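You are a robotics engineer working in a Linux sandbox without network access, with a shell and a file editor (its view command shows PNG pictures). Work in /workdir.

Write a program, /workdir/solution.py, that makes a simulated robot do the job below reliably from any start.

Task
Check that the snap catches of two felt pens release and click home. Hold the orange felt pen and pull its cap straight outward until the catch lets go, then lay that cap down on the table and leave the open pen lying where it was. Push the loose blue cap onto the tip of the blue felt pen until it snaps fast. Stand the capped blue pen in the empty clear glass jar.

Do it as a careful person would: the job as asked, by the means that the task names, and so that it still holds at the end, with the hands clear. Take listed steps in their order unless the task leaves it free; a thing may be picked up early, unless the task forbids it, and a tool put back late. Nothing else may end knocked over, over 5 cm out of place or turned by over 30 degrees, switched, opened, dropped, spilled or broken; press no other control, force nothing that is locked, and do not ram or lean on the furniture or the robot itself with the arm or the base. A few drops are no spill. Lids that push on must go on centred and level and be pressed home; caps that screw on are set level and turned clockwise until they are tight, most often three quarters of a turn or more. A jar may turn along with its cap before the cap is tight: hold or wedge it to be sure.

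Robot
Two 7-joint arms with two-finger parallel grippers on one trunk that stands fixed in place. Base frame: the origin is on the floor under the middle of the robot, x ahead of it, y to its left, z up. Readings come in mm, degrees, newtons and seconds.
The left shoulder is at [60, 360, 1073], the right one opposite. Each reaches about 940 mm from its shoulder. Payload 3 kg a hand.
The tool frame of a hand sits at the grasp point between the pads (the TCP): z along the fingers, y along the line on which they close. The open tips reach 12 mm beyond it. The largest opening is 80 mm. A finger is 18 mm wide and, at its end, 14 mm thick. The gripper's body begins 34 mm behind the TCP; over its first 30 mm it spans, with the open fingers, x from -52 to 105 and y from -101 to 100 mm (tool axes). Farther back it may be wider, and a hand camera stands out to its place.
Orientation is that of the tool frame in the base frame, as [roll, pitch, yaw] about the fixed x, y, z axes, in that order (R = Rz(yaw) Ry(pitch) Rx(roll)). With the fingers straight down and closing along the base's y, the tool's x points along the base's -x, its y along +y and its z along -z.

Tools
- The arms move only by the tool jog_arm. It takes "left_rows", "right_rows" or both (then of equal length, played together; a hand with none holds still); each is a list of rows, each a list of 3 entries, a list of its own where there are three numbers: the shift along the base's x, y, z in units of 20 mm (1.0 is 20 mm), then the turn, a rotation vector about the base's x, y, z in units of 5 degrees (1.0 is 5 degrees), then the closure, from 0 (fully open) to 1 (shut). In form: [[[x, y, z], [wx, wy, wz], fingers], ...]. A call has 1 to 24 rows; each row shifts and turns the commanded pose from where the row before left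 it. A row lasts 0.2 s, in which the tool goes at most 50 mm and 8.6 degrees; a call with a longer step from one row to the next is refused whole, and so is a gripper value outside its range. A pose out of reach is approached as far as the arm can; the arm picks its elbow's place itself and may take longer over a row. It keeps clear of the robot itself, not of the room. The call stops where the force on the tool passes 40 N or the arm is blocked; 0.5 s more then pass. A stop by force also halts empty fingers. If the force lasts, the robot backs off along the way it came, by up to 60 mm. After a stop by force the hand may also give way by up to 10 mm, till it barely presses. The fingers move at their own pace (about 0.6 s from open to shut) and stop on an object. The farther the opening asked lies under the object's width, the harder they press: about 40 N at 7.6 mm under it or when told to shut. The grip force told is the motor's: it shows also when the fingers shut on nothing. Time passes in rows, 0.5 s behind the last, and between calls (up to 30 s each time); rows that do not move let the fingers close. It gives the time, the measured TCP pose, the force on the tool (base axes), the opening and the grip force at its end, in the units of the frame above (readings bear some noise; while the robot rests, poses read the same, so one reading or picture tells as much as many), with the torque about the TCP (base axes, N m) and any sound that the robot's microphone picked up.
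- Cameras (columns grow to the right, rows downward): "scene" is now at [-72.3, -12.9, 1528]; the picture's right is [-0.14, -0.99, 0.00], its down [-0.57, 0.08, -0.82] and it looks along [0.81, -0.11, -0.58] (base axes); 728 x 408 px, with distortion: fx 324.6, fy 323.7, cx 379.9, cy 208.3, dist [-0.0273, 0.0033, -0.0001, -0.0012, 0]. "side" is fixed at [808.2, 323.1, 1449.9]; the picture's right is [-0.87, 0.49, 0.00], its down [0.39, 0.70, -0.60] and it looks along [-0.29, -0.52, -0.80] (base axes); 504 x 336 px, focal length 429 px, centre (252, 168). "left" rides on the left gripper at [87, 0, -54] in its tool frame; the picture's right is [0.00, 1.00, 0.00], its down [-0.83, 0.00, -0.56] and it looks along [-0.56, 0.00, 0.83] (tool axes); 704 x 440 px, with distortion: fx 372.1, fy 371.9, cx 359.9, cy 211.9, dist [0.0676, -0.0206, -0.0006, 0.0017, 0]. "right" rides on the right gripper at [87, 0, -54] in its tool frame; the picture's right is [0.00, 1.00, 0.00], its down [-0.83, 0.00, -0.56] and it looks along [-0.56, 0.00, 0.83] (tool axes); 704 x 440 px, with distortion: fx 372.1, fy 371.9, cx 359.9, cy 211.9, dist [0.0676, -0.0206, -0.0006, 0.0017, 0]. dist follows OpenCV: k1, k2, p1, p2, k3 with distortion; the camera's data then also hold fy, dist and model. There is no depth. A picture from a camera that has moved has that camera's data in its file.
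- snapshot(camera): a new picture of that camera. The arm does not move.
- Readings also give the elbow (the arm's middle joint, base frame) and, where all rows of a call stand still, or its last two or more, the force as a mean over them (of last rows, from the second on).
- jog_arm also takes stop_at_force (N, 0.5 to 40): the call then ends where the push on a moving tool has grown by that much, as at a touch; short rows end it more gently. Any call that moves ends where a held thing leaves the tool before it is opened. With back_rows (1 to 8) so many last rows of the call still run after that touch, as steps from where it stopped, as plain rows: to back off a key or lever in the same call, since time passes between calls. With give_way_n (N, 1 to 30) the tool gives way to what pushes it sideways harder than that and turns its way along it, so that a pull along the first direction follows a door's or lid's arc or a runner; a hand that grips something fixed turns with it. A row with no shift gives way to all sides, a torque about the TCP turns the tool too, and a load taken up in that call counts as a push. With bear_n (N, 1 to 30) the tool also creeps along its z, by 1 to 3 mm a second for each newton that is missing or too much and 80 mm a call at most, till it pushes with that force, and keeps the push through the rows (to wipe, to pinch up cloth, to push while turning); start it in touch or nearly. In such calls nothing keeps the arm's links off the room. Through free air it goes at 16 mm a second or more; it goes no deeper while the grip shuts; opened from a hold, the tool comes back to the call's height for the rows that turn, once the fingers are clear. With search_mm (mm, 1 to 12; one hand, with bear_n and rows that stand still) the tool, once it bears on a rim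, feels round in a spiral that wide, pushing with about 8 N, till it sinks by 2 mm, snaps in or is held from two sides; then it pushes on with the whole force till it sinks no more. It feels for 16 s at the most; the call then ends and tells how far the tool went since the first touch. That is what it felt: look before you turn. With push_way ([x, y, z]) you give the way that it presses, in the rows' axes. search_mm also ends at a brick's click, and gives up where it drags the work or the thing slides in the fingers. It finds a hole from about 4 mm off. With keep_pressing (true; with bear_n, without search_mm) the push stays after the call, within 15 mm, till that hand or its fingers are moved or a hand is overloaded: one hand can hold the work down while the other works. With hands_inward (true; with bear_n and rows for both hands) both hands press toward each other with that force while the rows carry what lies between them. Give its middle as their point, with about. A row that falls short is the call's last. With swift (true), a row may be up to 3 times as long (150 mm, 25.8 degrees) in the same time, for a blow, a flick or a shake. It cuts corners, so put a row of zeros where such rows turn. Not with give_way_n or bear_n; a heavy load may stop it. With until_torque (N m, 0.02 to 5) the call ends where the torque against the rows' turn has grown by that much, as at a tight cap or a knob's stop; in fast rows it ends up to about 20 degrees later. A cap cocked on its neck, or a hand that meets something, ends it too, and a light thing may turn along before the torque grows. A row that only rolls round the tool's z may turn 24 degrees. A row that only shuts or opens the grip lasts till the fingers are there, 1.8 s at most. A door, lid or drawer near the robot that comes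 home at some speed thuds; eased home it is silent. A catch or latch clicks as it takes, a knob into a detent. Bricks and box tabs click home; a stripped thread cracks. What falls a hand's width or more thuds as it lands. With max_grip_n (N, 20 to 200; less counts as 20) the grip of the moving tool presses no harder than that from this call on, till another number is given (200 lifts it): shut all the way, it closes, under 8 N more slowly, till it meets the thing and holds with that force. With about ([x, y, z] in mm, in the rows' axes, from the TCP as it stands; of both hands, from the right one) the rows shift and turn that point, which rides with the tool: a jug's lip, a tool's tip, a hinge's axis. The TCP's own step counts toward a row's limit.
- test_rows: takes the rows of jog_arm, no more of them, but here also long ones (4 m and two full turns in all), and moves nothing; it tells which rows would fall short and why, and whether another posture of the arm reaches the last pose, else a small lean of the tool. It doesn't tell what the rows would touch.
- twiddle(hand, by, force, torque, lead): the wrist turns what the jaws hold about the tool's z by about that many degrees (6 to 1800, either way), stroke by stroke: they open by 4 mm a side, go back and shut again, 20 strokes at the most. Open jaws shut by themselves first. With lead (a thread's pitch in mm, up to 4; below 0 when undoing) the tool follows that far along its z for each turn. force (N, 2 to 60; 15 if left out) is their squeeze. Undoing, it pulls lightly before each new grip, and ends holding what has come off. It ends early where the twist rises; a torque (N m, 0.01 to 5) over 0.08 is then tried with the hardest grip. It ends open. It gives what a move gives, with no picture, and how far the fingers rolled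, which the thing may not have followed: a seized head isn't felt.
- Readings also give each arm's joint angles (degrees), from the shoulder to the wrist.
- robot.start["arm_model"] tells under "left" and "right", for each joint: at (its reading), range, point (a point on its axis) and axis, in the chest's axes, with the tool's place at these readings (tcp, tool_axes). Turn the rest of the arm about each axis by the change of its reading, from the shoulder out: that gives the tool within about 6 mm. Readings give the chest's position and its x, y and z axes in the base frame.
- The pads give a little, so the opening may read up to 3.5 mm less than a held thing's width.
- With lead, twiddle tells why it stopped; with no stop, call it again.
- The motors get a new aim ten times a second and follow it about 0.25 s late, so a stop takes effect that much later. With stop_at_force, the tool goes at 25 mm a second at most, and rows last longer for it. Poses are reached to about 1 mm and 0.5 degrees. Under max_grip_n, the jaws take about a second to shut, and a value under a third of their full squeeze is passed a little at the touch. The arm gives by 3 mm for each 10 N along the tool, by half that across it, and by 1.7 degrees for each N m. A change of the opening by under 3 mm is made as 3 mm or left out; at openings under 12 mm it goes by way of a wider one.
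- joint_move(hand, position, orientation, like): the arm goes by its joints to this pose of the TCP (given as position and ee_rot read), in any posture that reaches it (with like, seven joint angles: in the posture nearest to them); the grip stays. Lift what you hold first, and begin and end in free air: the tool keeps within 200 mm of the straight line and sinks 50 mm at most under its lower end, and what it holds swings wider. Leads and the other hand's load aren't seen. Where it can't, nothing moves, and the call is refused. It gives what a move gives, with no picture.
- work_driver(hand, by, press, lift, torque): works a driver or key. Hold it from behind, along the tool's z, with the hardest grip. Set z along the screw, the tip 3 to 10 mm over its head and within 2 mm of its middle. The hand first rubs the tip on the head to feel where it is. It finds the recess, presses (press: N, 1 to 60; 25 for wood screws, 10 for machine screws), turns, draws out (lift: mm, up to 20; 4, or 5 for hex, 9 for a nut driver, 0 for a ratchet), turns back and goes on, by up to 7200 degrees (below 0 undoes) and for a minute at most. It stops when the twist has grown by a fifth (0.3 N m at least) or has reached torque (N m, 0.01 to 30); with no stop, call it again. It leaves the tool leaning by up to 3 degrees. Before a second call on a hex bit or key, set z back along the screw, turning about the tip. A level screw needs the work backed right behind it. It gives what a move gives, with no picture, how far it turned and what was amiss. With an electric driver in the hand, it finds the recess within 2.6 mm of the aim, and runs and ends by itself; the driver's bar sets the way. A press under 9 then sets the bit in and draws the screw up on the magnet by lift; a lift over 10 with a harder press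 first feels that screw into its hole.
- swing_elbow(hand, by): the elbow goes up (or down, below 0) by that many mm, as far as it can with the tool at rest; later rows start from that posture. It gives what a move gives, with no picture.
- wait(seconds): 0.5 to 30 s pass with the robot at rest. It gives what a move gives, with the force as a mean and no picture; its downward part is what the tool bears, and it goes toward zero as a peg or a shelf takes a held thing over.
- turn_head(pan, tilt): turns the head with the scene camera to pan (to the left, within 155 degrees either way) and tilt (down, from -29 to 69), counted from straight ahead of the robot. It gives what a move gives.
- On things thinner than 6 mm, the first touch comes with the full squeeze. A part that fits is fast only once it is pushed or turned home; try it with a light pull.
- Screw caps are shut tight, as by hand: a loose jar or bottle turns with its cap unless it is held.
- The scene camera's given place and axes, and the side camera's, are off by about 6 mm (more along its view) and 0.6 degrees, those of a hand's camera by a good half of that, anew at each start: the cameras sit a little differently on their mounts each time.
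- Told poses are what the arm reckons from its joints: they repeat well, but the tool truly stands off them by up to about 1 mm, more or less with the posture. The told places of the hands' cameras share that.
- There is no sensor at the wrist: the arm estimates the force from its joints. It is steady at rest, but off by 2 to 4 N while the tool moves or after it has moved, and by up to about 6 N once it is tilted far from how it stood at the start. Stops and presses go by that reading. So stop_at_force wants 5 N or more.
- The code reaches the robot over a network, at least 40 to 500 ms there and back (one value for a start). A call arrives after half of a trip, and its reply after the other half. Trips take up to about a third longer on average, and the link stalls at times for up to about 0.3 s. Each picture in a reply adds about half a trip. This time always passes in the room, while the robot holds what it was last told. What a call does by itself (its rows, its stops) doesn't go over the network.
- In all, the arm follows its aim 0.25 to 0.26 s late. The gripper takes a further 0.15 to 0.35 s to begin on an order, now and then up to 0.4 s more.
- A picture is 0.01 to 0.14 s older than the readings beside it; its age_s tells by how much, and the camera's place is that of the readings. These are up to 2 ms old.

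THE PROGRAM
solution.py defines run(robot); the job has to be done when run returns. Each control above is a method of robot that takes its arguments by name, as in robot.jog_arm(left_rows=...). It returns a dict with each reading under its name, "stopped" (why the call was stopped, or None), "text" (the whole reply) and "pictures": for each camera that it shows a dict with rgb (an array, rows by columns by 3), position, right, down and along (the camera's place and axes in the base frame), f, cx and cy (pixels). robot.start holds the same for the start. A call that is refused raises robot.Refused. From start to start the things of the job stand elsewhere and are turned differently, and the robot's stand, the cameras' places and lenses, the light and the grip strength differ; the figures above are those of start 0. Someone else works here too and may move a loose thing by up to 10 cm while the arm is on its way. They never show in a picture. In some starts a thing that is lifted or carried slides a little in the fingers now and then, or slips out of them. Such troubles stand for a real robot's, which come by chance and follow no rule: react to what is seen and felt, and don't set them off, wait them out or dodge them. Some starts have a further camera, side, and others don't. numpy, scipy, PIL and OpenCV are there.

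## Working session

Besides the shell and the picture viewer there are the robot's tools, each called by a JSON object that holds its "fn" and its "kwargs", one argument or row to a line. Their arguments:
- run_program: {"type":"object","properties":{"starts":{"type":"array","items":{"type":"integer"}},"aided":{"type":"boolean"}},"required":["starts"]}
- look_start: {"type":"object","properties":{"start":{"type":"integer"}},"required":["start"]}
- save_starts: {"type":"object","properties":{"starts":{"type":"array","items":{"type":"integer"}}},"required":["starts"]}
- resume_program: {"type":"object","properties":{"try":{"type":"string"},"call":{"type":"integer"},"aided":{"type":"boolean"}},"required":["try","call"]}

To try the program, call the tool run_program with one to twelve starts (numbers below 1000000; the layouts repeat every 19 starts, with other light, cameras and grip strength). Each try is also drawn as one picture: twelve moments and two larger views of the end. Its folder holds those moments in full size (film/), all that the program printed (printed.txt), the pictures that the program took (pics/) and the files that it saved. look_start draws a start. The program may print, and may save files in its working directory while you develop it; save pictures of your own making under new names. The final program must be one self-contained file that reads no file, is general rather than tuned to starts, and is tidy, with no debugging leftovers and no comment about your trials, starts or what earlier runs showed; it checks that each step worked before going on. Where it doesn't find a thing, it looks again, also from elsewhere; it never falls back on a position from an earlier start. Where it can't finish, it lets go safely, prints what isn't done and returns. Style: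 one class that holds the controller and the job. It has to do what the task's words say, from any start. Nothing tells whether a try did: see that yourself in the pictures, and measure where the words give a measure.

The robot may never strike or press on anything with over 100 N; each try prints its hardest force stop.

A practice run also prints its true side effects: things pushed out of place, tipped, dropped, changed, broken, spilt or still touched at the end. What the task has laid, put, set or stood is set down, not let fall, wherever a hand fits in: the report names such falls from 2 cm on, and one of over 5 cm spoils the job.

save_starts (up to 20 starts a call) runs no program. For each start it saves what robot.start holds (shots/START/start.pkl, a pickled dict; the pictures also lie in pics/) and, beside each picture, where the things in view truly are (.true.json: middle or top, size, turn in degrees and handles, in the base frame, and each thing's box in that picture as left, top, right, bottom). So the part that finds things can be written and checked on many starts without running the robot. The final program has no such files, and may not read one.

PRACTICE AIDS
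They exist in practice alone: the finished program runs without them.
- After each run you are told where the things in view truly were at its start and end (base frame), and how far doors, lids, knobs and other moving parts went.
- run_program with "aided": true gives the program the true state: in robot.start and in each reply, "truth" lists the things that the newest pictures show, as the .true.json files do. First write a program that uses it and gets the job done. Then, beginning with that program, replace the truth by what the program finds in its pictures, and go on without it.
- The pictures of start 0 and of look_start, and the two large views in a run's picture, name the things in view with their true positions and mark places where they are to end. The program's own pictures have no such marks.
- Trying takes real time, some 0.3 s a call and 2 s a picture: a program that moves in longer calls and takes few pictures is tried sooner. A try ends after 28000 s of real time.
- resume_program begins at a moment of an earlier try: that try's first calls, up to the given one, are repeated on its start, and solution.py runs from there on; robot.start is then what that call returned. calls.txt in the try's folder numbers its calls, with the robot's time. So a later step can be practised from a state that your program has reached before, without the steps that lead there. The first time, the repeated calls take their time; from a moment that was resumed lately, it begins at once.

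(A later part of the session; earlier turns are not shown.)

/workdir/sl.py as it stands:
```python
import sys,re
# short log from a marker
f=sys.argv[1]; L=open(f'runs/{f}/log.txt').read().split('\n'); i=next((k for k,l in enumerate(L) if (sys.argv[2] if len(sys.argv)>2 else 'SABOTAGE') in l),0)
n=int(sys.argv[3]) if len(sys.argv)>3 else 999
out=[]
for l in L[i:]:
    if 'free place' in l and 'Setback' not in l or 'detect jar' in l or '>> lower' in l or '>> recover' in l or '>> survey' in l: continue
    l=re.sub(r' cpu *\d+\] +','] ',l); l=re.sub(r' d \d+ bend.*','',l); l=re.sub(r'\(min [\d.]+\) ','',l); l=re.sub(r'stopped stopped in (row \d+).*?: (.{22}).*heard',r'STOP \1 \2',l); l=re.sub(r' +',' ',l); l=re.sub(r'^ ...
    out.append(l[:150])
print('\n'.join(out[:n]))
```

```bash
cd /workdir && cat src/a_head.py src/b_init.py src/c_see.py
```

```text
"""Uncap the orange felt pen, cap the blue one and stand it in the glass jar.

Lengths are in mm, angles in degrees, forces in N. A pose is a 4 x 4 matrix. The frame of a
pen or cap lies where the cap's mouth meets the barrel, with z toward the tip and the cap's
closed end. The jar's frame lies on the table under its middle. A step that fails raises
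RuntimeError; the job then frees the hands, looks again and goes on from what it finds.
"""
import contextlib
import itertools
from collections import defaultdict
from functools import partial
from types import SimpleNamespace

import cv2
import numpy as np
from scipy.ndimage import map_coordinates, minimum_filter
from scipy.spatial.transform import Rotation

UP = np.array([0.0, 0.0, 1.0])
NOTHING = np.empty((0, 4))  # no spheres
FINGERS_DOWN = np.diag([-1.0, 1.0, -1.0])
HANDS = ("left", "right")
OTHER = {"left": "right", "right": "left"}
SIDE = {"left": 1.0, "right": -1.0}

# The arm: the wrist's offsets from the TCP and its greatest usable distance from the shoulder.
WRIST_BACK, WRIST_OFFSET, WRIST_REACH = 207.0, 88.0, 705.0
# The pose of a hand's camera in the tool frame.
MOUNT = np.array([[0.0, -0.8271, -0.5621, 86.6],
                  [1.0, 0.0, 0.0, 0.0],
                  [0.0, -0.5621, 0.8271, -53.0],
                  [0.0, 0.0, 0.0, 1.0]])

# The hand as boxes (low corner, high corner) in the tool frame; a finger's y counts from its pad.
CAMERA_BOX = ((72, -17, -86), (106, 17, -48))
BODY_BOXES = (((-19, -102, -64), (19, 102, -34)), ((-27, -102, -100), (27, 102, -64)),
              ((-53, -17, -80), (-19, 17, -41)), ((19, -6, -100), (72, 6, -70)),
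              ((-62, -62, -250), (62, 62, -102)))
FINGER_BOXES = (((-10.5, 8, -34), (10.5, 27, -6)), ((-8.5, 0, -6), (8.5, 14.5, 12)))
# Light-to-dark edges of a finger: from, to, the way to the dark side, number of samples.
FINGER_EDGES = (((8.8, 9.35, -4.5), (8.8, 9.35, 6), (0, -1, 0), 6),
                ((7, 8.55, -6), (-8, 8.55, -6), (0, -1, 0), 6),
                ((8.8, 14.25, -4.5), (8.8, 14.25, 6), (0, 1, 0), 3),
                ((8.8, 11.5, 9.05), (8.8, 12.8, 9.05), (0, 0, 1), 2),
                ((8.8, 7, -6.1), (8.8, 1, -6.1), (0, 0, 1), 4))
READY_OPENING = 38.0

# Stretches of each shape along its axis: from, to, radius at both ends, whether it is coloured.
BARREL = ((-95.5, -88, 5.7, 7, False), (-88, -74, 7, 7, False), (-74, -62.5, 7, 7, True),
          (-62.5, 0, 7, 7, False))
TIP = ((0, 9, 5.9, 5.9, True), (9, 21.5, 5.9, 2.6, True), (21.5, 32, 2.6, 1, True))
CAP = ((0, 39, 7.9, 7.9, True),)
SHAPES = {"open": BARREL + TIP, "capped": BARREL + CAP, "cap": CAP}
# Places on the axis at which a shape's colours are compared with their surroundings.
PROBES = {"open": (-88, -80, -68, -56, -42, -26, -7, 5, 12),
          "capped": (-88, -80, -68, -56, -42, -26, -7, 7, 19, 31),
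          "cap": (6, 15, 24, 33)}
PEN_END, TIP_END, CAP_LENGTH = -95.5, 32.0, 39.0
JAR_OUTER, JAR_INNER, JAR_HEIGHT, JAR_FLOOR = 36.0, 32.0, 85.0, 4.0

# Ways to hold a thing: places on its axis, the best of them, leans and the best lean.
# Lean 0 takes it from the side, lean 90 end-on from the cap's closed end.
HOLDS = {"barrel": (range(-82, -11, 7), -44, range(-30, 31, 10), 0),
         "side": ((15, 19, 23, 27), 21, range(-20, 31, 10), 0),
         "side, mouth in view": ((19, 23, 27), 23, range(-20, 21, 10), 5),
         "end": ((28,), 28, range(40, 91, 10), 90)}
HOPELESS = 30.0
# Ways round things: back along the fingers, up over the higher end, out to the hand's own side.
DETOURS = ((0, None, 0), (0, 0, 0), (60, None, 0), (0, 60, 0), (60, 60, 0), (0, 0, 120), (60, 60, 120),
           (0, 140, 0), (120, 140, 0), (120, 140, 200))
WIDE, NARROW = 0.2, 0.02  # berths that a hand gives to things on its way
TOUCH, PRESS_LIMIT = 7.0, 33.0
SETBACKS = 16

# Where the hands look from: ahead of the middle of the work, to their side, up, and tipped back.
VANTAGES = ((-110, 130, 260, 0), (-70, -60, 280, 0), (0, 200, 300, 0), (-150, 280, 300, 20),
            (-120, -170, 300, 15), (-40, 330, 340, 10), (-260, 100, 300, 20))
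THINGS = (("jar", "white", "jar"), ("orange pen", "orange", "capped"), ("blue pen", "blue", "open"),
          ("orange cap", "orange", "cap"), ("blue cap", "blue", "cap"))  # name, colour, shape
TONES = {"blue": 0, "orange": 1, "white": 2}
TABLE_HEIGHTS = (600.0, 880.0)
HOLLOW = 0.14  # a cap's mouth differs from its rim by more than this share of the rim's brightness
GRID = 4  # pixels between the rays of a picture's coarse grid


def unit(vectors):
    return vectors / np.maximum(np.linalg.norm(vectors, axis=-1, keepdims=True), 1e-9)


def across(vectors, axes):
    """The part of each vector that is square to its unit axis."""
    return vectors - np.sum(vectors * axes, axis=-1, keepdims=True) * axes


def turn(axis, degrees):
    """Rotation matrices about one axis, shaped like the angles."""
    vectors = np.multiply.outer(np.asarray(degrees, float), np.asarray(axis, float))
    matrices = Rotation.from_rotvec(vectors.reshape(-1, 3), degrees=True).as_matrix()
    return matrices.reshape(vectors.shape + (3,))


def swing(start, end):
    """The smallest rotation that takes one unit vector to another."""
    normal = np.cross(start, end)
    return turn(unit(normal), np.degrees(np.arctan2(np.linalg.norm(normal), start @ end)))


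def pose_of(rotation=np.eye(3), position=(0.0, 0.0, 0.0)):
    poses = np.zeros(np.broadcast_shapes(np.shape(rotation)[:-2], np.shape(position)[:-1]) + (4, 4))
    poses[..., :3, :3], poses[..., :3, 3], poses[..., 3, 3] = rotation, position, 1.0
    return poses


def shifted(poses, shift):
    return pose_of(poses[..., :3, :3], poses[..., :3, 3] + shift)


def along(distance):
    """The pose that lies so far along z."""
    return pose_of(position=np.multiply.outer(distance, UP))


def carry(poses, points):
    """Points of a frame, as seen from the frame that the poses are given in."""
    return np.atleast_2d(points) @ np.swapaxes(poses[..., :3, :3], -1, -2) + poses[..., None, :3, 3]


def lying(position, heading):
    """The pose of a thing whose axis lies level, with x down."""
    return pose_of(turn(UP, heading) @ turn((0, 1, 0), 90), position)


def reversed_cap(pose):
    """The pose of a lying cap with its ends swapped."""
    return pose @ along(CAP_LENGTH) @ pose_of(turn((1, 0, 0), 180))


def end_on(hold):
    """Whether a tool pose in a thing's frame points at the thing's end rather than at its side."""
    return hold[2, 2] < -0.57


def combinations(*values):
    return np.array(list(itertools.product(*values)), float).T


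def outward(limit, step):
    """Evenly spaced values around zero, the smallest first."""
    return sorted(range(-limit, limit + 1, step), key=abs)


def leg(start, end):
    """The shift and the rotation vector that lead from one pose to another."""
    rotation = Rotation.from_matrix(end[:3, :3] @ start[:3, :3].T)
    return np.concatenate([end[:3, 3] - start[:3, 3], rotation.as_rotvec(degrees=True)])


def blend(start, end, long_way):
    """Poses from one to another: z swings the short way while the tool rolls about it."""
    tilt = Rotation.from_matrix(swing(start[:3, 2], end[:3, 2])).as_rotvec(degrees=True)
    rest = (turn(tilt, 1.0) @ start[:3, :3]).T @ end[:3, :3]
    roll = np.degrees(np.arctan2(rest[1, 0], rest[0, 0]))
    roll -= np.copysign(360, roll) * long_way
    shares = np.linspace(0, 1, int(max(abs(roll), np.linalg.norm(tilt)) / 39) + 2)
    return pose_of(turn(tilt, shares) @ start[:3, :3] @ turn(UP, roll * shares),
                   start[:3, 3] + np.outer(shares, end[:3, 3] - start[:3, 3]))


def follow(pose, legs):
    """Closely spaced poses along legs."""
    poses = [pose]
    for shift, twist in np.reshape(legs, (-1, 2, 3)):
        count = int(max(np.linalg.norm(shift) / 12, np.linalg.norm(twist) / 5)) + 1
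        shares = np.linspace(0, 1, count + 1)[1:]
        poses.extend(pose_of(turn(twist, shares) @ poses[-1][:3, :3],
                             poses[-1][:3, 3] + np.outer(shares, shift)))
    return np.array(poses)


def sphere_gap(poses, boxes, spheres):
    """The least gap between boxes that ride on each pose and fixed spheres."""
    local, gaps = carry(np.linalg.inv(poses), spheres[:, :3]), np.inf
    for low, high in boxes:
        outside = np.maximum(np.maximum(low - local, local - high), 0)
        distances = np.linalg.norm(outside, axis=-1) - spheres[:, 3]
        gaps = np.minimum(gaps, distances.min(axis=-1, initial=np.inf))
    return gaps


def box_gap(poses, boxes, fixed):
    """A lower bound of the gap between boxes that ride on each pose and fixed boxes."""
    own = np.swapaxes(poses[..., :3, :3], -1, -2)
    crossed = unit(np.cross(np.eye(3)[:, None], own[..., None, :, :])).reshape(own.shape[:-2] + (9, 3))
    axes = np.concatenate([np.broadcast_to(np.eye(3), own.shape), own, crossed], axis=-2)
    axes = np.swapaxes(axes, -1, -2)
    centres = carry(poses, boxes.mean(axis=1)) @ axes
    extents = (boxes[:, 1] - boxes[:, 0]) / 2 @ np.abs(own @ axes)
    gaps = np.inf
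    for low, high in fixed:
        apart = np.abs(centres - ((high + low) / 2 @ axes)[..., None, :]) - extents
        apart -= ((high - low) / 2 @ np.abs(axes))[..., None, :]
        gaps = np.minimum(gaps, apart.max(axis=-1).min(axis=-1))
    return gaps


class PenJob:
    """Controller for the two arms and the job that they do."""

    def __init__(self, robot):
        self.robot = robot
        self.pose, self.reading, self.sounds = {}, None, ""
        self.note(robot.start)
        chest = pose_of(np.transpose(robot.start["chest axes"]), robot.start["chest position"])
        self.shoulder = {hand: carry(chest, robot.start["arm_model"][hand]["point"][1])[0]
                         for hand in HANDS}
        self.closure = {hand: max(0.0, 1 - self.opening(hand) / 80) for hand in HANDS}
        self.stuck, self.dead_ends = None, defaultdict(list)
        self.mount = dict.fromkeys(HANDS, MOUNT)
        self.load = dict.fromkeys(HANDS)
        self.random = np.random.default_rng(0)
        self.table = min(self.pose[hand][2, 3] for hand in HANDS) - 150
        self.middle = self.home = None
        self.views = []
        self.things = {name: SimpleNamespace(name=name, colour=colour, shape=shape, pose=None,
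                                             hold=None, found=False, placed=False)
                       for name, colour, shape in THINGS}

    # ------------------------------------------------------------------ what is known

    def note(self, reading):
        self.reading = reading
        self.sounds += str(reading.get("heard") or "")
        for hand in HANDS:
            rotation = Rotation.from_euler("xyz", reading[f"{hand}_ee_rot"], degrees=True)
            self.pose[hand] = pose_of(rotation.as_matrix(), reading[f"{hand}_position"])

    def opening(self, hand):
        return self.reading[f"{hand}_opening"]

    def felt(self, hand):
        """The force that the other hand puts on this one, from both arms' readings."""
        return np.subtract(self.reading[f"{hand}_contact_force"],
                           self.reading[f"{OTHER[hand]}_contact_force"]) / 2

    def holder(self, thing):
        return next((hand for hand in HANDS if self.load[hand] is thing), None)

    def held_pose(self, hand):
        return self.pose[hand] @ np.linalg.inv(self.load[hand].hold)

    def unite(self, pen, cap, keeper):
        """Takes note that a cap is on its pen; the hand on one of the two, the keeper, has both."""
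        hand = self.holder(keeper) or self.holder(pen) or self.holder(cap)
        if hand:
            pen.hold = self.load[hand].hold
        pen.shape, self.load = "capped", {each: pen if each == hand else None for each in HANDS}

    def resting(self):
        """The things that are neither in a hand nor part of a capped pen."""
        return [thing for thing in self.things.values() if not self.holder(thing)
                and (thing.shape != "cap" or self.things[f"{thing.colour} pen"].shape == "open")]

    @staticmethod
    def boxes(opening):
        """The hand's boxes: the camera first, the two fingertips last."""
        fingers = [np.sort((np.array(box) + (0, opening / 2, 0)) * (1, side, 1), axis=0)
                   for box in FINGER_BOXES for side in (1, -1)]
        return np.array([CAMERA_BOX, *BODY_BOXES, *fingers], float)

    def spheres(self, thing, pose):
        """A thing as spheres: x, y, z and radius."""
        if thing.shape == "jar":
            ring = turn(UP, np.arange(0, 360, 10))[..., 0] * (JAR_OUTER - 2)
            points = np.vstack([ring + height * UP for height in (8, 33, 58, JAR_HEIGHT - 2)])
            return np.column_stack([carry(pose, points), np.full(len(points), 2.5)])
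        stretches = SHAPES[thing.shape]
        places = np.arange(stretches[0][0] + 5, stretches[-1][1] - 2, 6.0)
        return np.column_stack([carry(pose, np.outer(places, UP)), self.radius(thing.shape, places)[0]])

    def obstacles(self):
        return np.vstack([NOTHING] + [self.spheres(thing, thing.pose)
                                      for thing in self.resting() if thing.found])

    def cargo(self, hand):
        """The spheres of what a hand holds, in its tool frame; None stands for any empty hand."""
        thing = self.load.get(hand)
        return self.spheres(thing, np.linalg.inv(thing.hold)) if thing else NOTHING

    # ------------------------------------------------------------------ pictures

    def view_of(self, hand, picture):
        """A hand camera's picture, with its corrected pose, its tones and what the hands hide."""
        axes = np.column_stack([picture["right"], picture["down"], picture["along"]])
        told = pose_of(Rotation.from_matrix(axes).as_matrix(), picture["position"])
        self.pose[hand] = told @ np.linalg.inv(MOUNT)
        rgb = cv2.GaussianBlur(np.asarray(picture["rgb"], np.float32), (0, 0), 0.8)
        red, _, blue = np.moveaxis(rgb, -1, 0)
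        view = SimpleNamespace(
            pose=self.pose[hand] @ self.mount[hand], size=np.array(rgb.shape[1::-1]),
            focus=np.array([picture["f"], picture.get("fy", picture["f"])]),
            centre=np.array([picture["cx"], picture["cy"]]),
            dist=np.asarray(picture.get("dist", np.zeros(5)), float),
            tones=np.stack([blue - 1.3 * red, red - blue, rgb.min(axis=2)]), level=blue + red + 25.0)
        view.eye = view.pose[:3, 3]
        pixels = np.stack(np.meshgrid(*(np.arange(0, n, GRID) for n in view.size)), axis=-1)
        flat = ((pixels - view.centre) / view.focus).reshape(-1, 1, 2)
        flat = cv2.undistortPoints(flat, np.eye(3), view.dist).reshape(pixels.shape)
        view.rays = unit(np.dstack([flat, np.ones(flat.shape[:2])])) @ view.pose[:3, :3].T
        view.free = np.full(flat.shape[:2], np.inf)
        for each in HANDS:
            to_tool = np.linalg.inv(self.pose[each])
            eye, rays = carry(to_tool, view.eye)[0], view.rays @ to_tool[:3, :3].T + 1e-9
< truncated lines 313-380 >
..., tones):
            count = max(2, int((end - start) / 6))
            for share in (np.arange(count) + 0.5) / count:
                radius = first + share * (last - first)
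                graze = np.degrees(np.arccos(min(radius / distance, 0.7)))
                ring(start + share * (end - start), radius, (-graze, graze), lambda way: way, tone)
        near = np.linspace(-40, 40, 7)
        for before, after in zip(stretches, stretches[1:]):
            if before[4] != after[4]:
                ring(after[0], after[2] if eye[2] > after[0] else before[3], near,
                     lambda way: UP if before[4] else -UP, TONES[thing.colour])
        for place, radius, sign, tone in ((stretches[0][0], stretches[0][2], -1, tones[0]),
                                          (stretches[-1][1], stretches[-1][3], 1, tones[-1])):
            if radius > 2:
                facing = sign * (eye[2] - place) > 0
                ring(place, radius, 1.5 * near + 180 * facing, lambda way: way + sign * UP, tone)
        return [np.array(column) for column in zip(*marks)]

    def edges(self, view, pose, marks, reach):
        """Searches across each sample for its edge: pixels, normals, offsets and weights."""
        points, tangents, outwards, tones = marks
        pixels = self.project(view, carry(pose, points))
        normals = unit(self.project(view, carry(pose, points + 0.01 * tangents)) - pixels)
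        normals = normals[:, ::-1] * (1, -1)
        ways = self.project(view, carry(pose, points + 0.1 * outwards)) - pixels
        normals *= np.where(np.sum(normals * ways, axis=1) < 0, -1, 1)[:, None]
        steps = np.arange(-reach - 1.5, reach + 1.6, 0.5)
        line = pixels[:, None] + steps[:, None] * normals[:, None]
        layers = np.broadcast_to(tones[:, None], line.shape[:2])
        profile = map_coordinates(view.tones, [layers, line[..., 1], line[..., 0]], order=1,
                                  mode="nearest")
        drop, steps = profile[:, :-4] - profile[:, 4:], steps[2:-2]
        best = np.argmax((drop * (1 - 0.4 * (steps / reach) ** 2))[:, 1:-1], axis=1) + 1
        before, peak, after = (drop[np.arange(len(best)), best + k] for k in (-1, 0, 1))
        fraction = np.clip(0.5 * (before - after) / np.minimum(before - 2 * peak + after, -1e-6), -1, 1)
        return pixels, normals, steps[best] + 0.5 * fraction, np.clip((peak - 4) / 14, 0, 1)

    def fit(self, views, marks_from, pose, spread, reach=4.0, pivot=0.0):
        """Moves a pose till its model's edges lie on those in the pictures.

        spread: how far it may go along its x, y and z, and turn about its x and y through the
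        pivot on its axis. Returns the pose and the share of visible samples that met an edge.
        """
        def moved(change):
            rotation = Rotation.from_rotvec([change[3], change[4], 0], degrees=True).as_matrix()
            return pose @ along(pivot) @ pose_of(rotation, change[:3]) @ along(-pivot)

        change, prior = np.zeros(5), np.diag(4.0 / np.square(spread))
        for share in (1.0, 0.7, 0.4, 0.2, 0.0):
            now, parts = moved(change), []
            for view in views:
                marks, seen = marks_from(view, now)
                scale = view.focus[0] / np.linalg.norm(now[:3, 3] - view.eye)
                width = 2.5 + share * reach * scale
                pixels, normals, offsets, weights = self.edges(view, now, marks, width)
                slopes = np.column_stack([
                    np.sum((self.project(view, carry(moved(change + step), marks[0])) - pixels)
                           * normals, axis=1) / 0.05 for step in 0.05 * np.eye(5)])
                parts.append(np.column_stack([slopes, offsets, weights,
                                              np.full(len(seen), 0.3 * width)])[seen])
            rows = np.vstack(parts)
            if len(rows) < 8:
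                return pose, 0.0
            slopes, (offsets, weights, tolerance), step = rows[:, :5], rows[:, 5:].T, np.zeros(5)
            for _ in range(6):
                trust = weights / (1 + ((offsets - slopes @ step) / tolerance) ** 2)
                step = np.linalg.solve(slopes.T @ (slopes * trust[:, None]) + prior,
                                       slopes.T @ (trust * offsets) - prior @ change)
            change += step
        met = (np.abs(offsets - slopes @ step) < 1.6) & (weights > 0.3)
        return moved(change), met.sum() / max(len(met), 18)

    def refine(self, views, thing, pose, spread, reach=4.0, pivot=0.0):
        def marks_from(view, now):
            marks = self.outline(thing, carry(np.linalg.inv(now), view.eye)[0])
            return marks, self.locate(view, carry(now, marks[0]))[2]

        return self.fit(views, marks_from, pose, spread, reach, pivot)

    def calibrate(self, hand, view):
        """Finds where the camera sits on the hand from the edges of the fingers in its picture."""
        half = np.array([0, self.opening(hand) / 2, 0])
        samples = [((point + half) * mirror, np.subtract(end, start) * mirror, dark * mirror,
                    TONES["white"])
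                   for mirror in np.array([(1, 1, 1), (1, -1, 1)])
                   for start, end, dark, count in FINGER_EDGES
                   for point in np.linspace(start, end, count)]
        marks = [np.array(column) for column in zip(*samples)]
        tool = view.pose @ np.linalg.inv(MOUNT)
        normals = self.edges(view, tool, marks, 1.0)[1]
        steps = np.arange(-12, 12.1, 0.7)
        shifts = combinations(steps, steps, steps[::2]).T @ view.pose[:3, :3].T
        pixels = self.project(view, carry(tool, marks[0]) + shifts[:, None])
        shade = np.log(view.tones[TONES["white"]] + 15)
        light, dark = (map_coordinates(shade, (pixels + side * normals).T[::-1], order=0,
                                       mode="nearest") for side in (-2.5, 2.5))
        tool = shifted(tool, shifts[np.argmax(np.tanh((light - dark) / 0.4).mean(axis=0))])
        tool, support = self.fit([view], lambda *_: (marks, np.ones(len(samples), bool)), tool,
                                 (5, 5, 5, 0.01, 0.01), reach=0.5)
        if support > 0.6:
            self.mount[hand] = np.linalg.inv(tool) @ view.pose
        return support > 0.6

    def likeness(self, view, thing, poses):
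        """How well a thing at each pose explains the picture (0 to 1), and the share in sight."""
        if thing.shape == "jar":
            ring = turn(UP, np.arange(0, 360, 12))[..., 0]
            middle = (JAR_OUTER + JAR_INNER) / 2
            found = [self.locate(view, carry(poses, JAR_HEIGHT * UP + radius * ring))
                     for radius in (middle, middle - 6, middle + 6)]
            rim, inner, outer = (view.tones[TONES["white"], rows, columns]
                                 for rows, columns, _ in found)
            scores = np.clip((rim - np.maximum(inner, outer)) / 25, 0, 1)
            seen = found[0][2] & found[2][2]
            seen &= unit(view.eye - carry(poses, JAR_HEIGHT * UP))[..., 2] > 0.42
            return (scores * seen).sum(axis=-1) / np.maximum(seen.sum(axis=-1), 1), seen.mean(axis=-1)
        places = np.array(PROBES[thing.shape], float)
        radii, coloured = self.radius(thing.shape, places)
        colour = TONES[thing.colour]
        tones, radii = np.where(coloured, colour, TONES["white"]), radii[:, None]
        axes, points = poses[..., None, :3, 2], carry(poses, np.outer(places, UP))
        sight = unit(view.eye - points)
        sideways = unit(np.cross(axes, sight))
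        toward = across(sight, axes)  # a cap may be seen end-on, where only its middle is safe to probe
        tops = points + radii * (toward if thing.shape == "cap" else unit(toward))
        lines = [self.locate(view, tops + share * radii * sideways) for share in (0, -0.5, 0.5)]
        shares = [view.tones[colour, rows, columns] / view.level[rows, columns]
                  for rows, columns, _ in lines]
        purities = np.clip((np.array(shares) - 0.08) / 0.15, 0, 1)
        purity = np.where(coloured, np.max(purities, axis=0), purities[0])  # a glint may pale one line
        inside, seen = view.tones[(tones, *lines[0][:2])], lines[0][2]
        flanks = [view.tones[(tones, *self.locate(view, points + sign * (radii + 4.5) * sideways)[:2])]
                  for sign in (1, -1)]
        scores = np.clip((inside - np.maximum(*flanks)) / 25, 0, 1)
        scores *= np.where(coloured, purity, 1 - purity)
        scores = (scores * seen).sum(axis=-1) / np.maximum(seen.sum(axis=-1), 1)
        stretches = SHAPES[thing.shape]
        for index, end in ((0, stretches[0][0]), (-1, stretches[-1][1])):
            way = unit(across(axes[..., 0, :] * np.sign(end - places[index]), sight[..., index, :]))
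            beyond = carry(poses, end * UP)[..., 0, :] + way * (radii[index] + 4.5)
            end_rows, end_columns, end_seen = self.locate(view, beyond)
            drop = inside[..., index] - view.tones[tones[index], end_rows, end_columns]
            scores *= np.where(end_seen & seen[..., index], np.clip(0.6 + drop / 60, 0.6, 1), 1)
        painted = np.where(seen & coloured, 0.5 + 0.5 * purity, 1).min(axis=-1)
        return scores * painted, seen.mean(axis=-1)

    # ------------------------------------------------------------------ finding things

    def guesses(self, view, thing, table):
        """Poses on a table of that height at which the picture might show the thing."""
        if thing.shape == "jar":
            return pose_of(position=self.on_plane(view, table + JAR_HEIGHT) - JAR_HEIGHT * UP)
        paint = view.tones[TONES[thing.colour], ::GRID, ::GRID]
        seeds = ((paint > 0.18 * view.level[::GRID, ::GRID])
                 & (paint > minimum_filter(paint, 9) + 30))
        if thing.shape != "cap":
            white = view.tones[TONES["white"], ::GRID, ::GRID]
            seeds &= -minimum_filter(-white, 7) > white + 25
            points = self.on_plane(view, table + 14, seeds) - 7 * UP
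            return (lying(points[:, None], np.arange(0, 360, 5)) @ along(68.0)).reshape(-1, 4, 4)
        points = self.on_plane(view, table + 8, seeds)
        flat = lying(points[:, None], np.arange(0, 180, 15)).reshape(-1, 4, 4)
        upright = pose_of(position=self.on_plane(view, table + CAP_LENGTH / 2, seeds))
        return np.concatenate([flat, upright]) @ along(-CAP_LENGTH / 2)

    def settle(self, views, thing, pose, slack, reach=4.0):
        """Refines the pose of a thing that rests on the table; slack is the play in height."""
        if abs(pose[2, 2]) > 0.5:
            return self.refine(views, thing, pose, (8, 8, slack, 0.01, 0.01), reach)
        middle = CAP_LENGTH / 2 if thing.shape == "cap" else -30.0
        return self.refine(views, thing, pose, (slack, 8, 8, 10, 0.01), reach, middle)

    def rating(self, views, thing, pose, floor=0.4):
        """How well the pictures bear out a pose (0 to 1), allowing for each camera's own error."""
        total = weight = 0.0
        for view in views:
            if self.likeness(view, thing, pose)[1] > 0.3:
                play = 0.012 * np.linalg.norm(pose[:3, 3] - view.eye)
                own, support = self.refine([view], thing, pose, (play, play, play, 1, 1), play)
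                score, seen = self.likeness(view, thing, own)
                total, weight = total + score * support * seen ** 2, weight + seen ** 2
        return total / max(weight, floor)

    def detect(self, views, thing, tables, slack):
        """The best supported pose of a thing in the pictures, with its score."""
        found = []
        for view, table in itertools.product(views, tables):
            poses = self.guesses(view, thing, table) if view.eye[2] > table + 130 else []
            if not len(poses):
                continue
            scores, seen = self.likeness(view, thing, poses)
            scores = scores * np.minimum(1, seen / 0.8) ** 2 - self.doubts(thing, poses)
            for _ in range(6):
                if scores.max() > 0.3:
                    pose = poses[np.argmax(scores)]
                    shown = sum(np.prod(self.likeness(other, thing, pose)) for other in views)
                    found.append((scores.max() + 0.3 * shown, view, pose))
                    scores[(np.linalg.norm(poses[:, :3, 3] - pose[:3, 3], axis=1) < 20)
                           & (np.abs(poses[:, :3, 2] @ pose[:3, 2]) > 0.5)] = 0
        best = 0.0, None
        for _, view, pose in sorted(found, key=lambda entry: -entry[0])[:8]:
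            pose, _ = self.settle([view], thing, pose, slack)
            score = self.rating(views, thing, pose) - self.doubts(thing, pose[None])[0]
            if score > best[0]:
                best = score, pose
        return best

    def doubts(self, thing, poses):
        """What speaks against each pose: lying far from where expected or, for a cap, on a pen."""
        doubts = np.zeros(len(poses))
        expected = self.middle if thing.pose is None else thing.pose[:3, 3]
        if expected is not None:
            distances = np.linalg.norm(poses[:, :2, 3] - expected[:2], axis=1)
            doubts += (np.maximum(distances - 150, 0) / 400) ** 2
        pen = self.things.get(f"{thing.colour} pen")
        if thing.shape == "cap" and pen.found and not self.holder(pen):
            offsets = carry(poses, CAP_LENGTH / 2 * UP) - self.spheres(pen, pen.pose)[:, :3]
            doubts += np.linalg.norm(offsets, axis=-1).min(axis=1) < 12
        return doubts

    def stands_in_jar(self, views, pen):
        """Whether the pictures show a pen's cap above the jar's rim, upright or leaning."""
        disc = combinations(outward(24, 3), outward(24, 3), [0]).T
        disc = disc[np.linalg.norm(disc, axis=1) < JAR_INNER - 6]
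        feet = disc[np.all(disc % 12 == 0, axis=1)][:, None] + JAR_FLOOR * UP
        axes = unit(disc + JAR_HEIGHT * UP - feet)
        normals = np.cross(UP, axes + 1e-6)
        tilts = unit(normals) * np.arccos(np.minimum(axes[..., 2:], 1))
        rotations = Rotation.from_rotvec(tilts.reshape(-1, 3)).as_matrix()
        poses = self.things["jar"].pose @ pose_of(rotations, (feet - PEN_END * axes).reshape(-1, 3))
        cap = self.things[f"{pen.colour} cap"]
        scores = sum(np.prod(self.likeness(view, cap, poses), axis=0) for view in views)
        for pose in poses[np.argsort(-scores)[:60:10]]:
            pose, _ = self.refine(views, cap, pose, (4, 4, 4, 6, 6))
            if self.rating(views, cap, pose) > 0.5:
                pen.pose = pose
                return True
        return False

    def is_hollow(self, view, end):
        """Whether the end of a cap that faces the camera is its mouth; the closed end is evenly lit."""
        rings = np.multiply.outer((6.9, 4.5, 3.0, 1.5), turn(UP, np.arange(0, 360, 15))[..., 0])
        levels = view.level[self.locate(view, carry(end, rings))[:2]]
        rim = np.median(levels[0])
        return np.abs(levels[1:] - rim).mean() > HOLLOW * rim
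```

```bash
cd /workdir && python3 sl.py 023_start10 '#150' 48; ls runs/023_start10 runs/023_start10/film | head -120; sed -n 185,206p runs/023_start10/calls.txt | cut -c1-260; cat src/y_move.py
```

```text
[#150] travel right to the blue pen cost 2.3 [710. -20. 834.] z [-0. -0. -1.] x [-0.91 0.42 0. ]
[#151] there True blue pen at [689.4 -11.1 727. ] ax [-0.9 0.43 -0. ] table 720.5
[#153] travel right to the blue pen cost 2.1 [709. -21. 779.] z [ 0. 0. -1.] x [-0.91 0.42 0. ]
[#154] there True blue pen at [689.5 -11.1 727.8] ax [-0.9 0.43 -0. ] table 720.0
[#158] seized right 12.5 30.8 off [-0.4 0.5 -0.4 0. 0. 0.1]
[#160] inspect right blue pen sup 0.84 change [-0.7 0. 1.5 -0. -0.5 -0. ] at [690. -11.2 771.9] ax [-0.91 0.42 -0.01]
[#160] >> meet right
[#162] travel right to meet the other cost 2.6 [664. 6. 809.] z [ 0.22 0.8 -0.56] x [-0.22 0.6 0.77]
[#164] travel left to the other's blue pen cost 0.8 [634. 100. 916.] z [ 0.21 -0.62 -0.76] x [-0.67 -0.66 0.35]
[#165] inspect right blue pen sup 0.80 change [-0. 0.1 0. -0. 0. 0. ] at [661.1 24.5 821.2] ax [-0.22 0.6 0.77]
[#166] inspect left blue cap sup 0.94 change [-0.2 0. 0.3 -0. 0. -0. ] at [636.8 93.2 907.3] ax [-0.22 0.6 0.77]
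[#166] sight left [ 0.4 1.4 -0.1 -0.1 -0.5 0.3] at [661.8 25.8 821.2] ax [-0.23 0.6 0.77]
[#168] inspect left blue cap sup 0.94 change [-0.1 0. 0. -0.1 0. -0. ] at [640.2 82.1 892.9] ax [-0.23 0.6 0.77]
[#168] sight left [ 1.1 1.2 0.5 -0.1 -0.2 0.1] at [661.5 26.1 821.4] ax [-0.23 0.6 0.76]
[#171] shift 4.0 [-0.3, 0.1, 4.2] [1.6, -0.1, -1.8]
[#172] shift 4.0 [-3.2, 1.3, 5.1] [1.8, -1.4, -4.5]
[#173] shift 4.0 [-4.1, 5.5, 9.5] [3.0, -3.6, -7.9]
[#174] shift 4.0 [-5.7, 6.3, 10.0] [4.3, -5.8, -10.3]
[#175] stopped None heard snap
[#175] shift 4.0 [-6.8, 6.7, 14.0] [5.2, -7.9, -13.2]
[#176] shift 10.4 [-1.9, 1.7, 6.3] [1.5, -2.6, -6.5]
[#177] shift 4.7 [1.3, -0.7, 0.0] [-0.1, -0.6, -2.4]
[#177] let go right [663.4 5.5 808.2] [-0.1, -0.6, -2.4] 
[#179] >> stand_in_jar
[#180] inspect left blue pen sup 0.96 change [-0.8 0.1 0.8 -0.3 2.2 -0. ] at [661. 25.2 821.1] ax [-0.2 0.63 0.75]
[#185] travel left to set the blue pen down cost 0.0 [679. 106. 961.] z [-0.01 -0.02 -1. ] x [ 0.17 0.98 -0.02]
[#186] inspect left blue pen sup 0.92 change [ 0.2 -0. -0.2 0. -0.1 -0. ] at [678.8 103.2 899.6] ax [-0. 0. 1.]
[#186] there True jar at [681.1 112.4 766.3] ax [-0. 0. 1.] table 720.8
[#188] inspect left blue pen sup 0.93 change [ 0.1 -0. -0.1 0. -0. -0. ] at [681.1 113.1 885.9] ax [-0. -0. 1.]
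[#188] there True jar at [681.3 113.2 767.5] ax [-0. 0. 1.] table 720.8
[#190] inspect left blue pen sup 0.92 change [ 0.1 0. -0.1 0. -0.1 0. ] at [681.5 112.8 853.5] ax [0. 0.01 1. ]
[#190] there True jar at [681.4 113.5 767.2] ax [-0. 0. 1.] table 720.8
[#192] inspect left blue pen sup 0.82 change [ 0.1 -0. -0.1 -0. -0. 0. ] at [681.4 112.6 812.9] ax [-0. -0. 1.]
[#192] there True jar at [681.5 112.9 766.4] ax [-0. 0. 1.] table 720.8
[#195] STOP row 13 the force on the tool None
[#195] let go left [682.7 113.9 850.8] [-0.6, -2.1, 0.2] [682.2 112.7 820.2]
[#197] >> check_result
[#203] detect orange pen 0.9 at [674.7 197.1 727.1] ax [-1. -0.06 0. ]
[#203] detect orange cap 1.0 at [670.3 252.8 730.4] ax [ 0.87 0.49 -0. ]
[#203] in jar False at [681.5 112.9 791.7] ax [-0. 0. 1.]
[#203] detect blue pen 0.0 
[#209] detect orange cap 1.0 at [672.5 253.7 727.8] ax [ 0.86 0.51 -0. ]
[#209] in jar False at [681.5 112.9 791.7] ax [-0. 0. 1.]
[#209] detect blue pen 0.0 
[#215] in jar False at [681.5 112.9 791.7] ax [-0. 0. 1.]
[#215] detect blue pen 0.0 
[#221] in jar False at [681.5 112.9 791.7] ax [-0. 0. 1.]
[#221] detect blue pen 0.0 
runs/023_start10:
calls.txt
film
film.png
log.txt
look001.pkl
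look002.pkl
look003.pkl
look004.pkl
look007.pkl
look010.pkl
look014.pkl
look017.pkl
look023.pkl
look031.pkl
look032.pkl
look034.pkl
look046.pkl
look052.pkl
look058.pkl
look064.pkl
look071.pkl
look074.pkl
look080.pkl
look084.pkl
look090.pkl
look093.pkl
look096.pkl
look101.pkl
look106.pkl
look109.pkl
look114.pkl
look117.pkl
look123.pkl
look128.pkl
look131.pkl
look137.pkl
look148.pkl
look151.pkl
look154.pkl
look160.pkl
look165.pkl
look166.pkl
look168.pkl
look180.pkl
look186.pkl
look188.pkl
look190.pkl
look192.pkl
look200.pkl
look203.pkl
look206.pkl
look209.pkl
look212.pkl
look215.pkl
look218.pkl
look221.pkl
look224.pkl
look227.pkl
look232.pkl
look235.pkl
look238.pkl
look241.pkl
look244.pkl
look247.pkl
look250.pkl
look253.pkl
look256.pkl
look259.pkl
look264.pkl
look267.pkl
look270.pkl
look273.pkl
look276.pkl
look279.pkl
look282.pkl
look285.pkl
look288.pkl
look291.pkl
look296.pkl
look299.pkl
look302.pkl
look305.pkl
look311.pkl
look318.pkl
look319.pkl
look321.pkl
look328.pkl
look334.pkl
look336.pkl
look338.pkl
look340.pkl
look348.pkl
look351.pkl
look354.pkl
look357.pkl
pics
printed.txt
solution.py

runs/023_start10/film:
00_0s.png
01_25s.png
02_50s.png
03_74s.png
04_102s.png
05_132s.png
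06_169s.png
07_209s.png
08_260s.png
09_307s.png
10_380s.png
11_465s.png
185 260.6 s jog_arm
186 260.8 s snapshot
187 262.8 s jog_arm
188 263.0 s snapshot
189 265.6 s jog_arm
190 265.7 s snapshot
191 268.8 s jog_arm
192 269.0 s snapshot
193 270.8 s jog_arm
194 271.6 s jog_arm
195 275.0 s jog_arm
196 276.2 s jog_arm
197 277.7 s jog_arm
198 277.9 s test_rows
199 281.5 s jog_arm
200 281.7 s snapshot
201 282.1 s test_rows
202 284.5 s jog_arm
203 284.6 s snapshot
204 287.0 s test_rows
205 289.2 s jog_arm
206 289.4 s snapshot

def _displace(self,name):
    rng=np.random.default_rng(int(abs(self.robot.start['left_position'][0])*10))
    if not hasattr(self,'victim'):
        self.victim=['orange pen','blue cap','blue pen','jar','jar'][int(rng.integers(5))]; _say(self,'VICTIM',self.victim)
    if self.victim!=name: return
    self.victim=None; t=self.things[name]; keep=t.pose; t.found=False; o=self.obstacles(); t.found=True
    for k in range(200):
        p=shifted(keep,turn(UP,rng.uniform(0,360))[:,0]*rng.uniform(25,100)); sp=self.spheres(t,p)
        if (np.linalg.norm(sp[:,None,:2]-o[:,:2],axis=-1)-o[:,3]-sp[:,3:]).min()>25 and -60<p[0,3]-self.middle[0]<140: break
    t.pose=p; print('Displaced',name,(p-keep)[:2,3].round())
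_wrap('pick',before=lambda self,h,t,*a:_displace(self,t.name))
_wrap('stand_in_jar',before=lambda self:_displace(self,'jar'))
```

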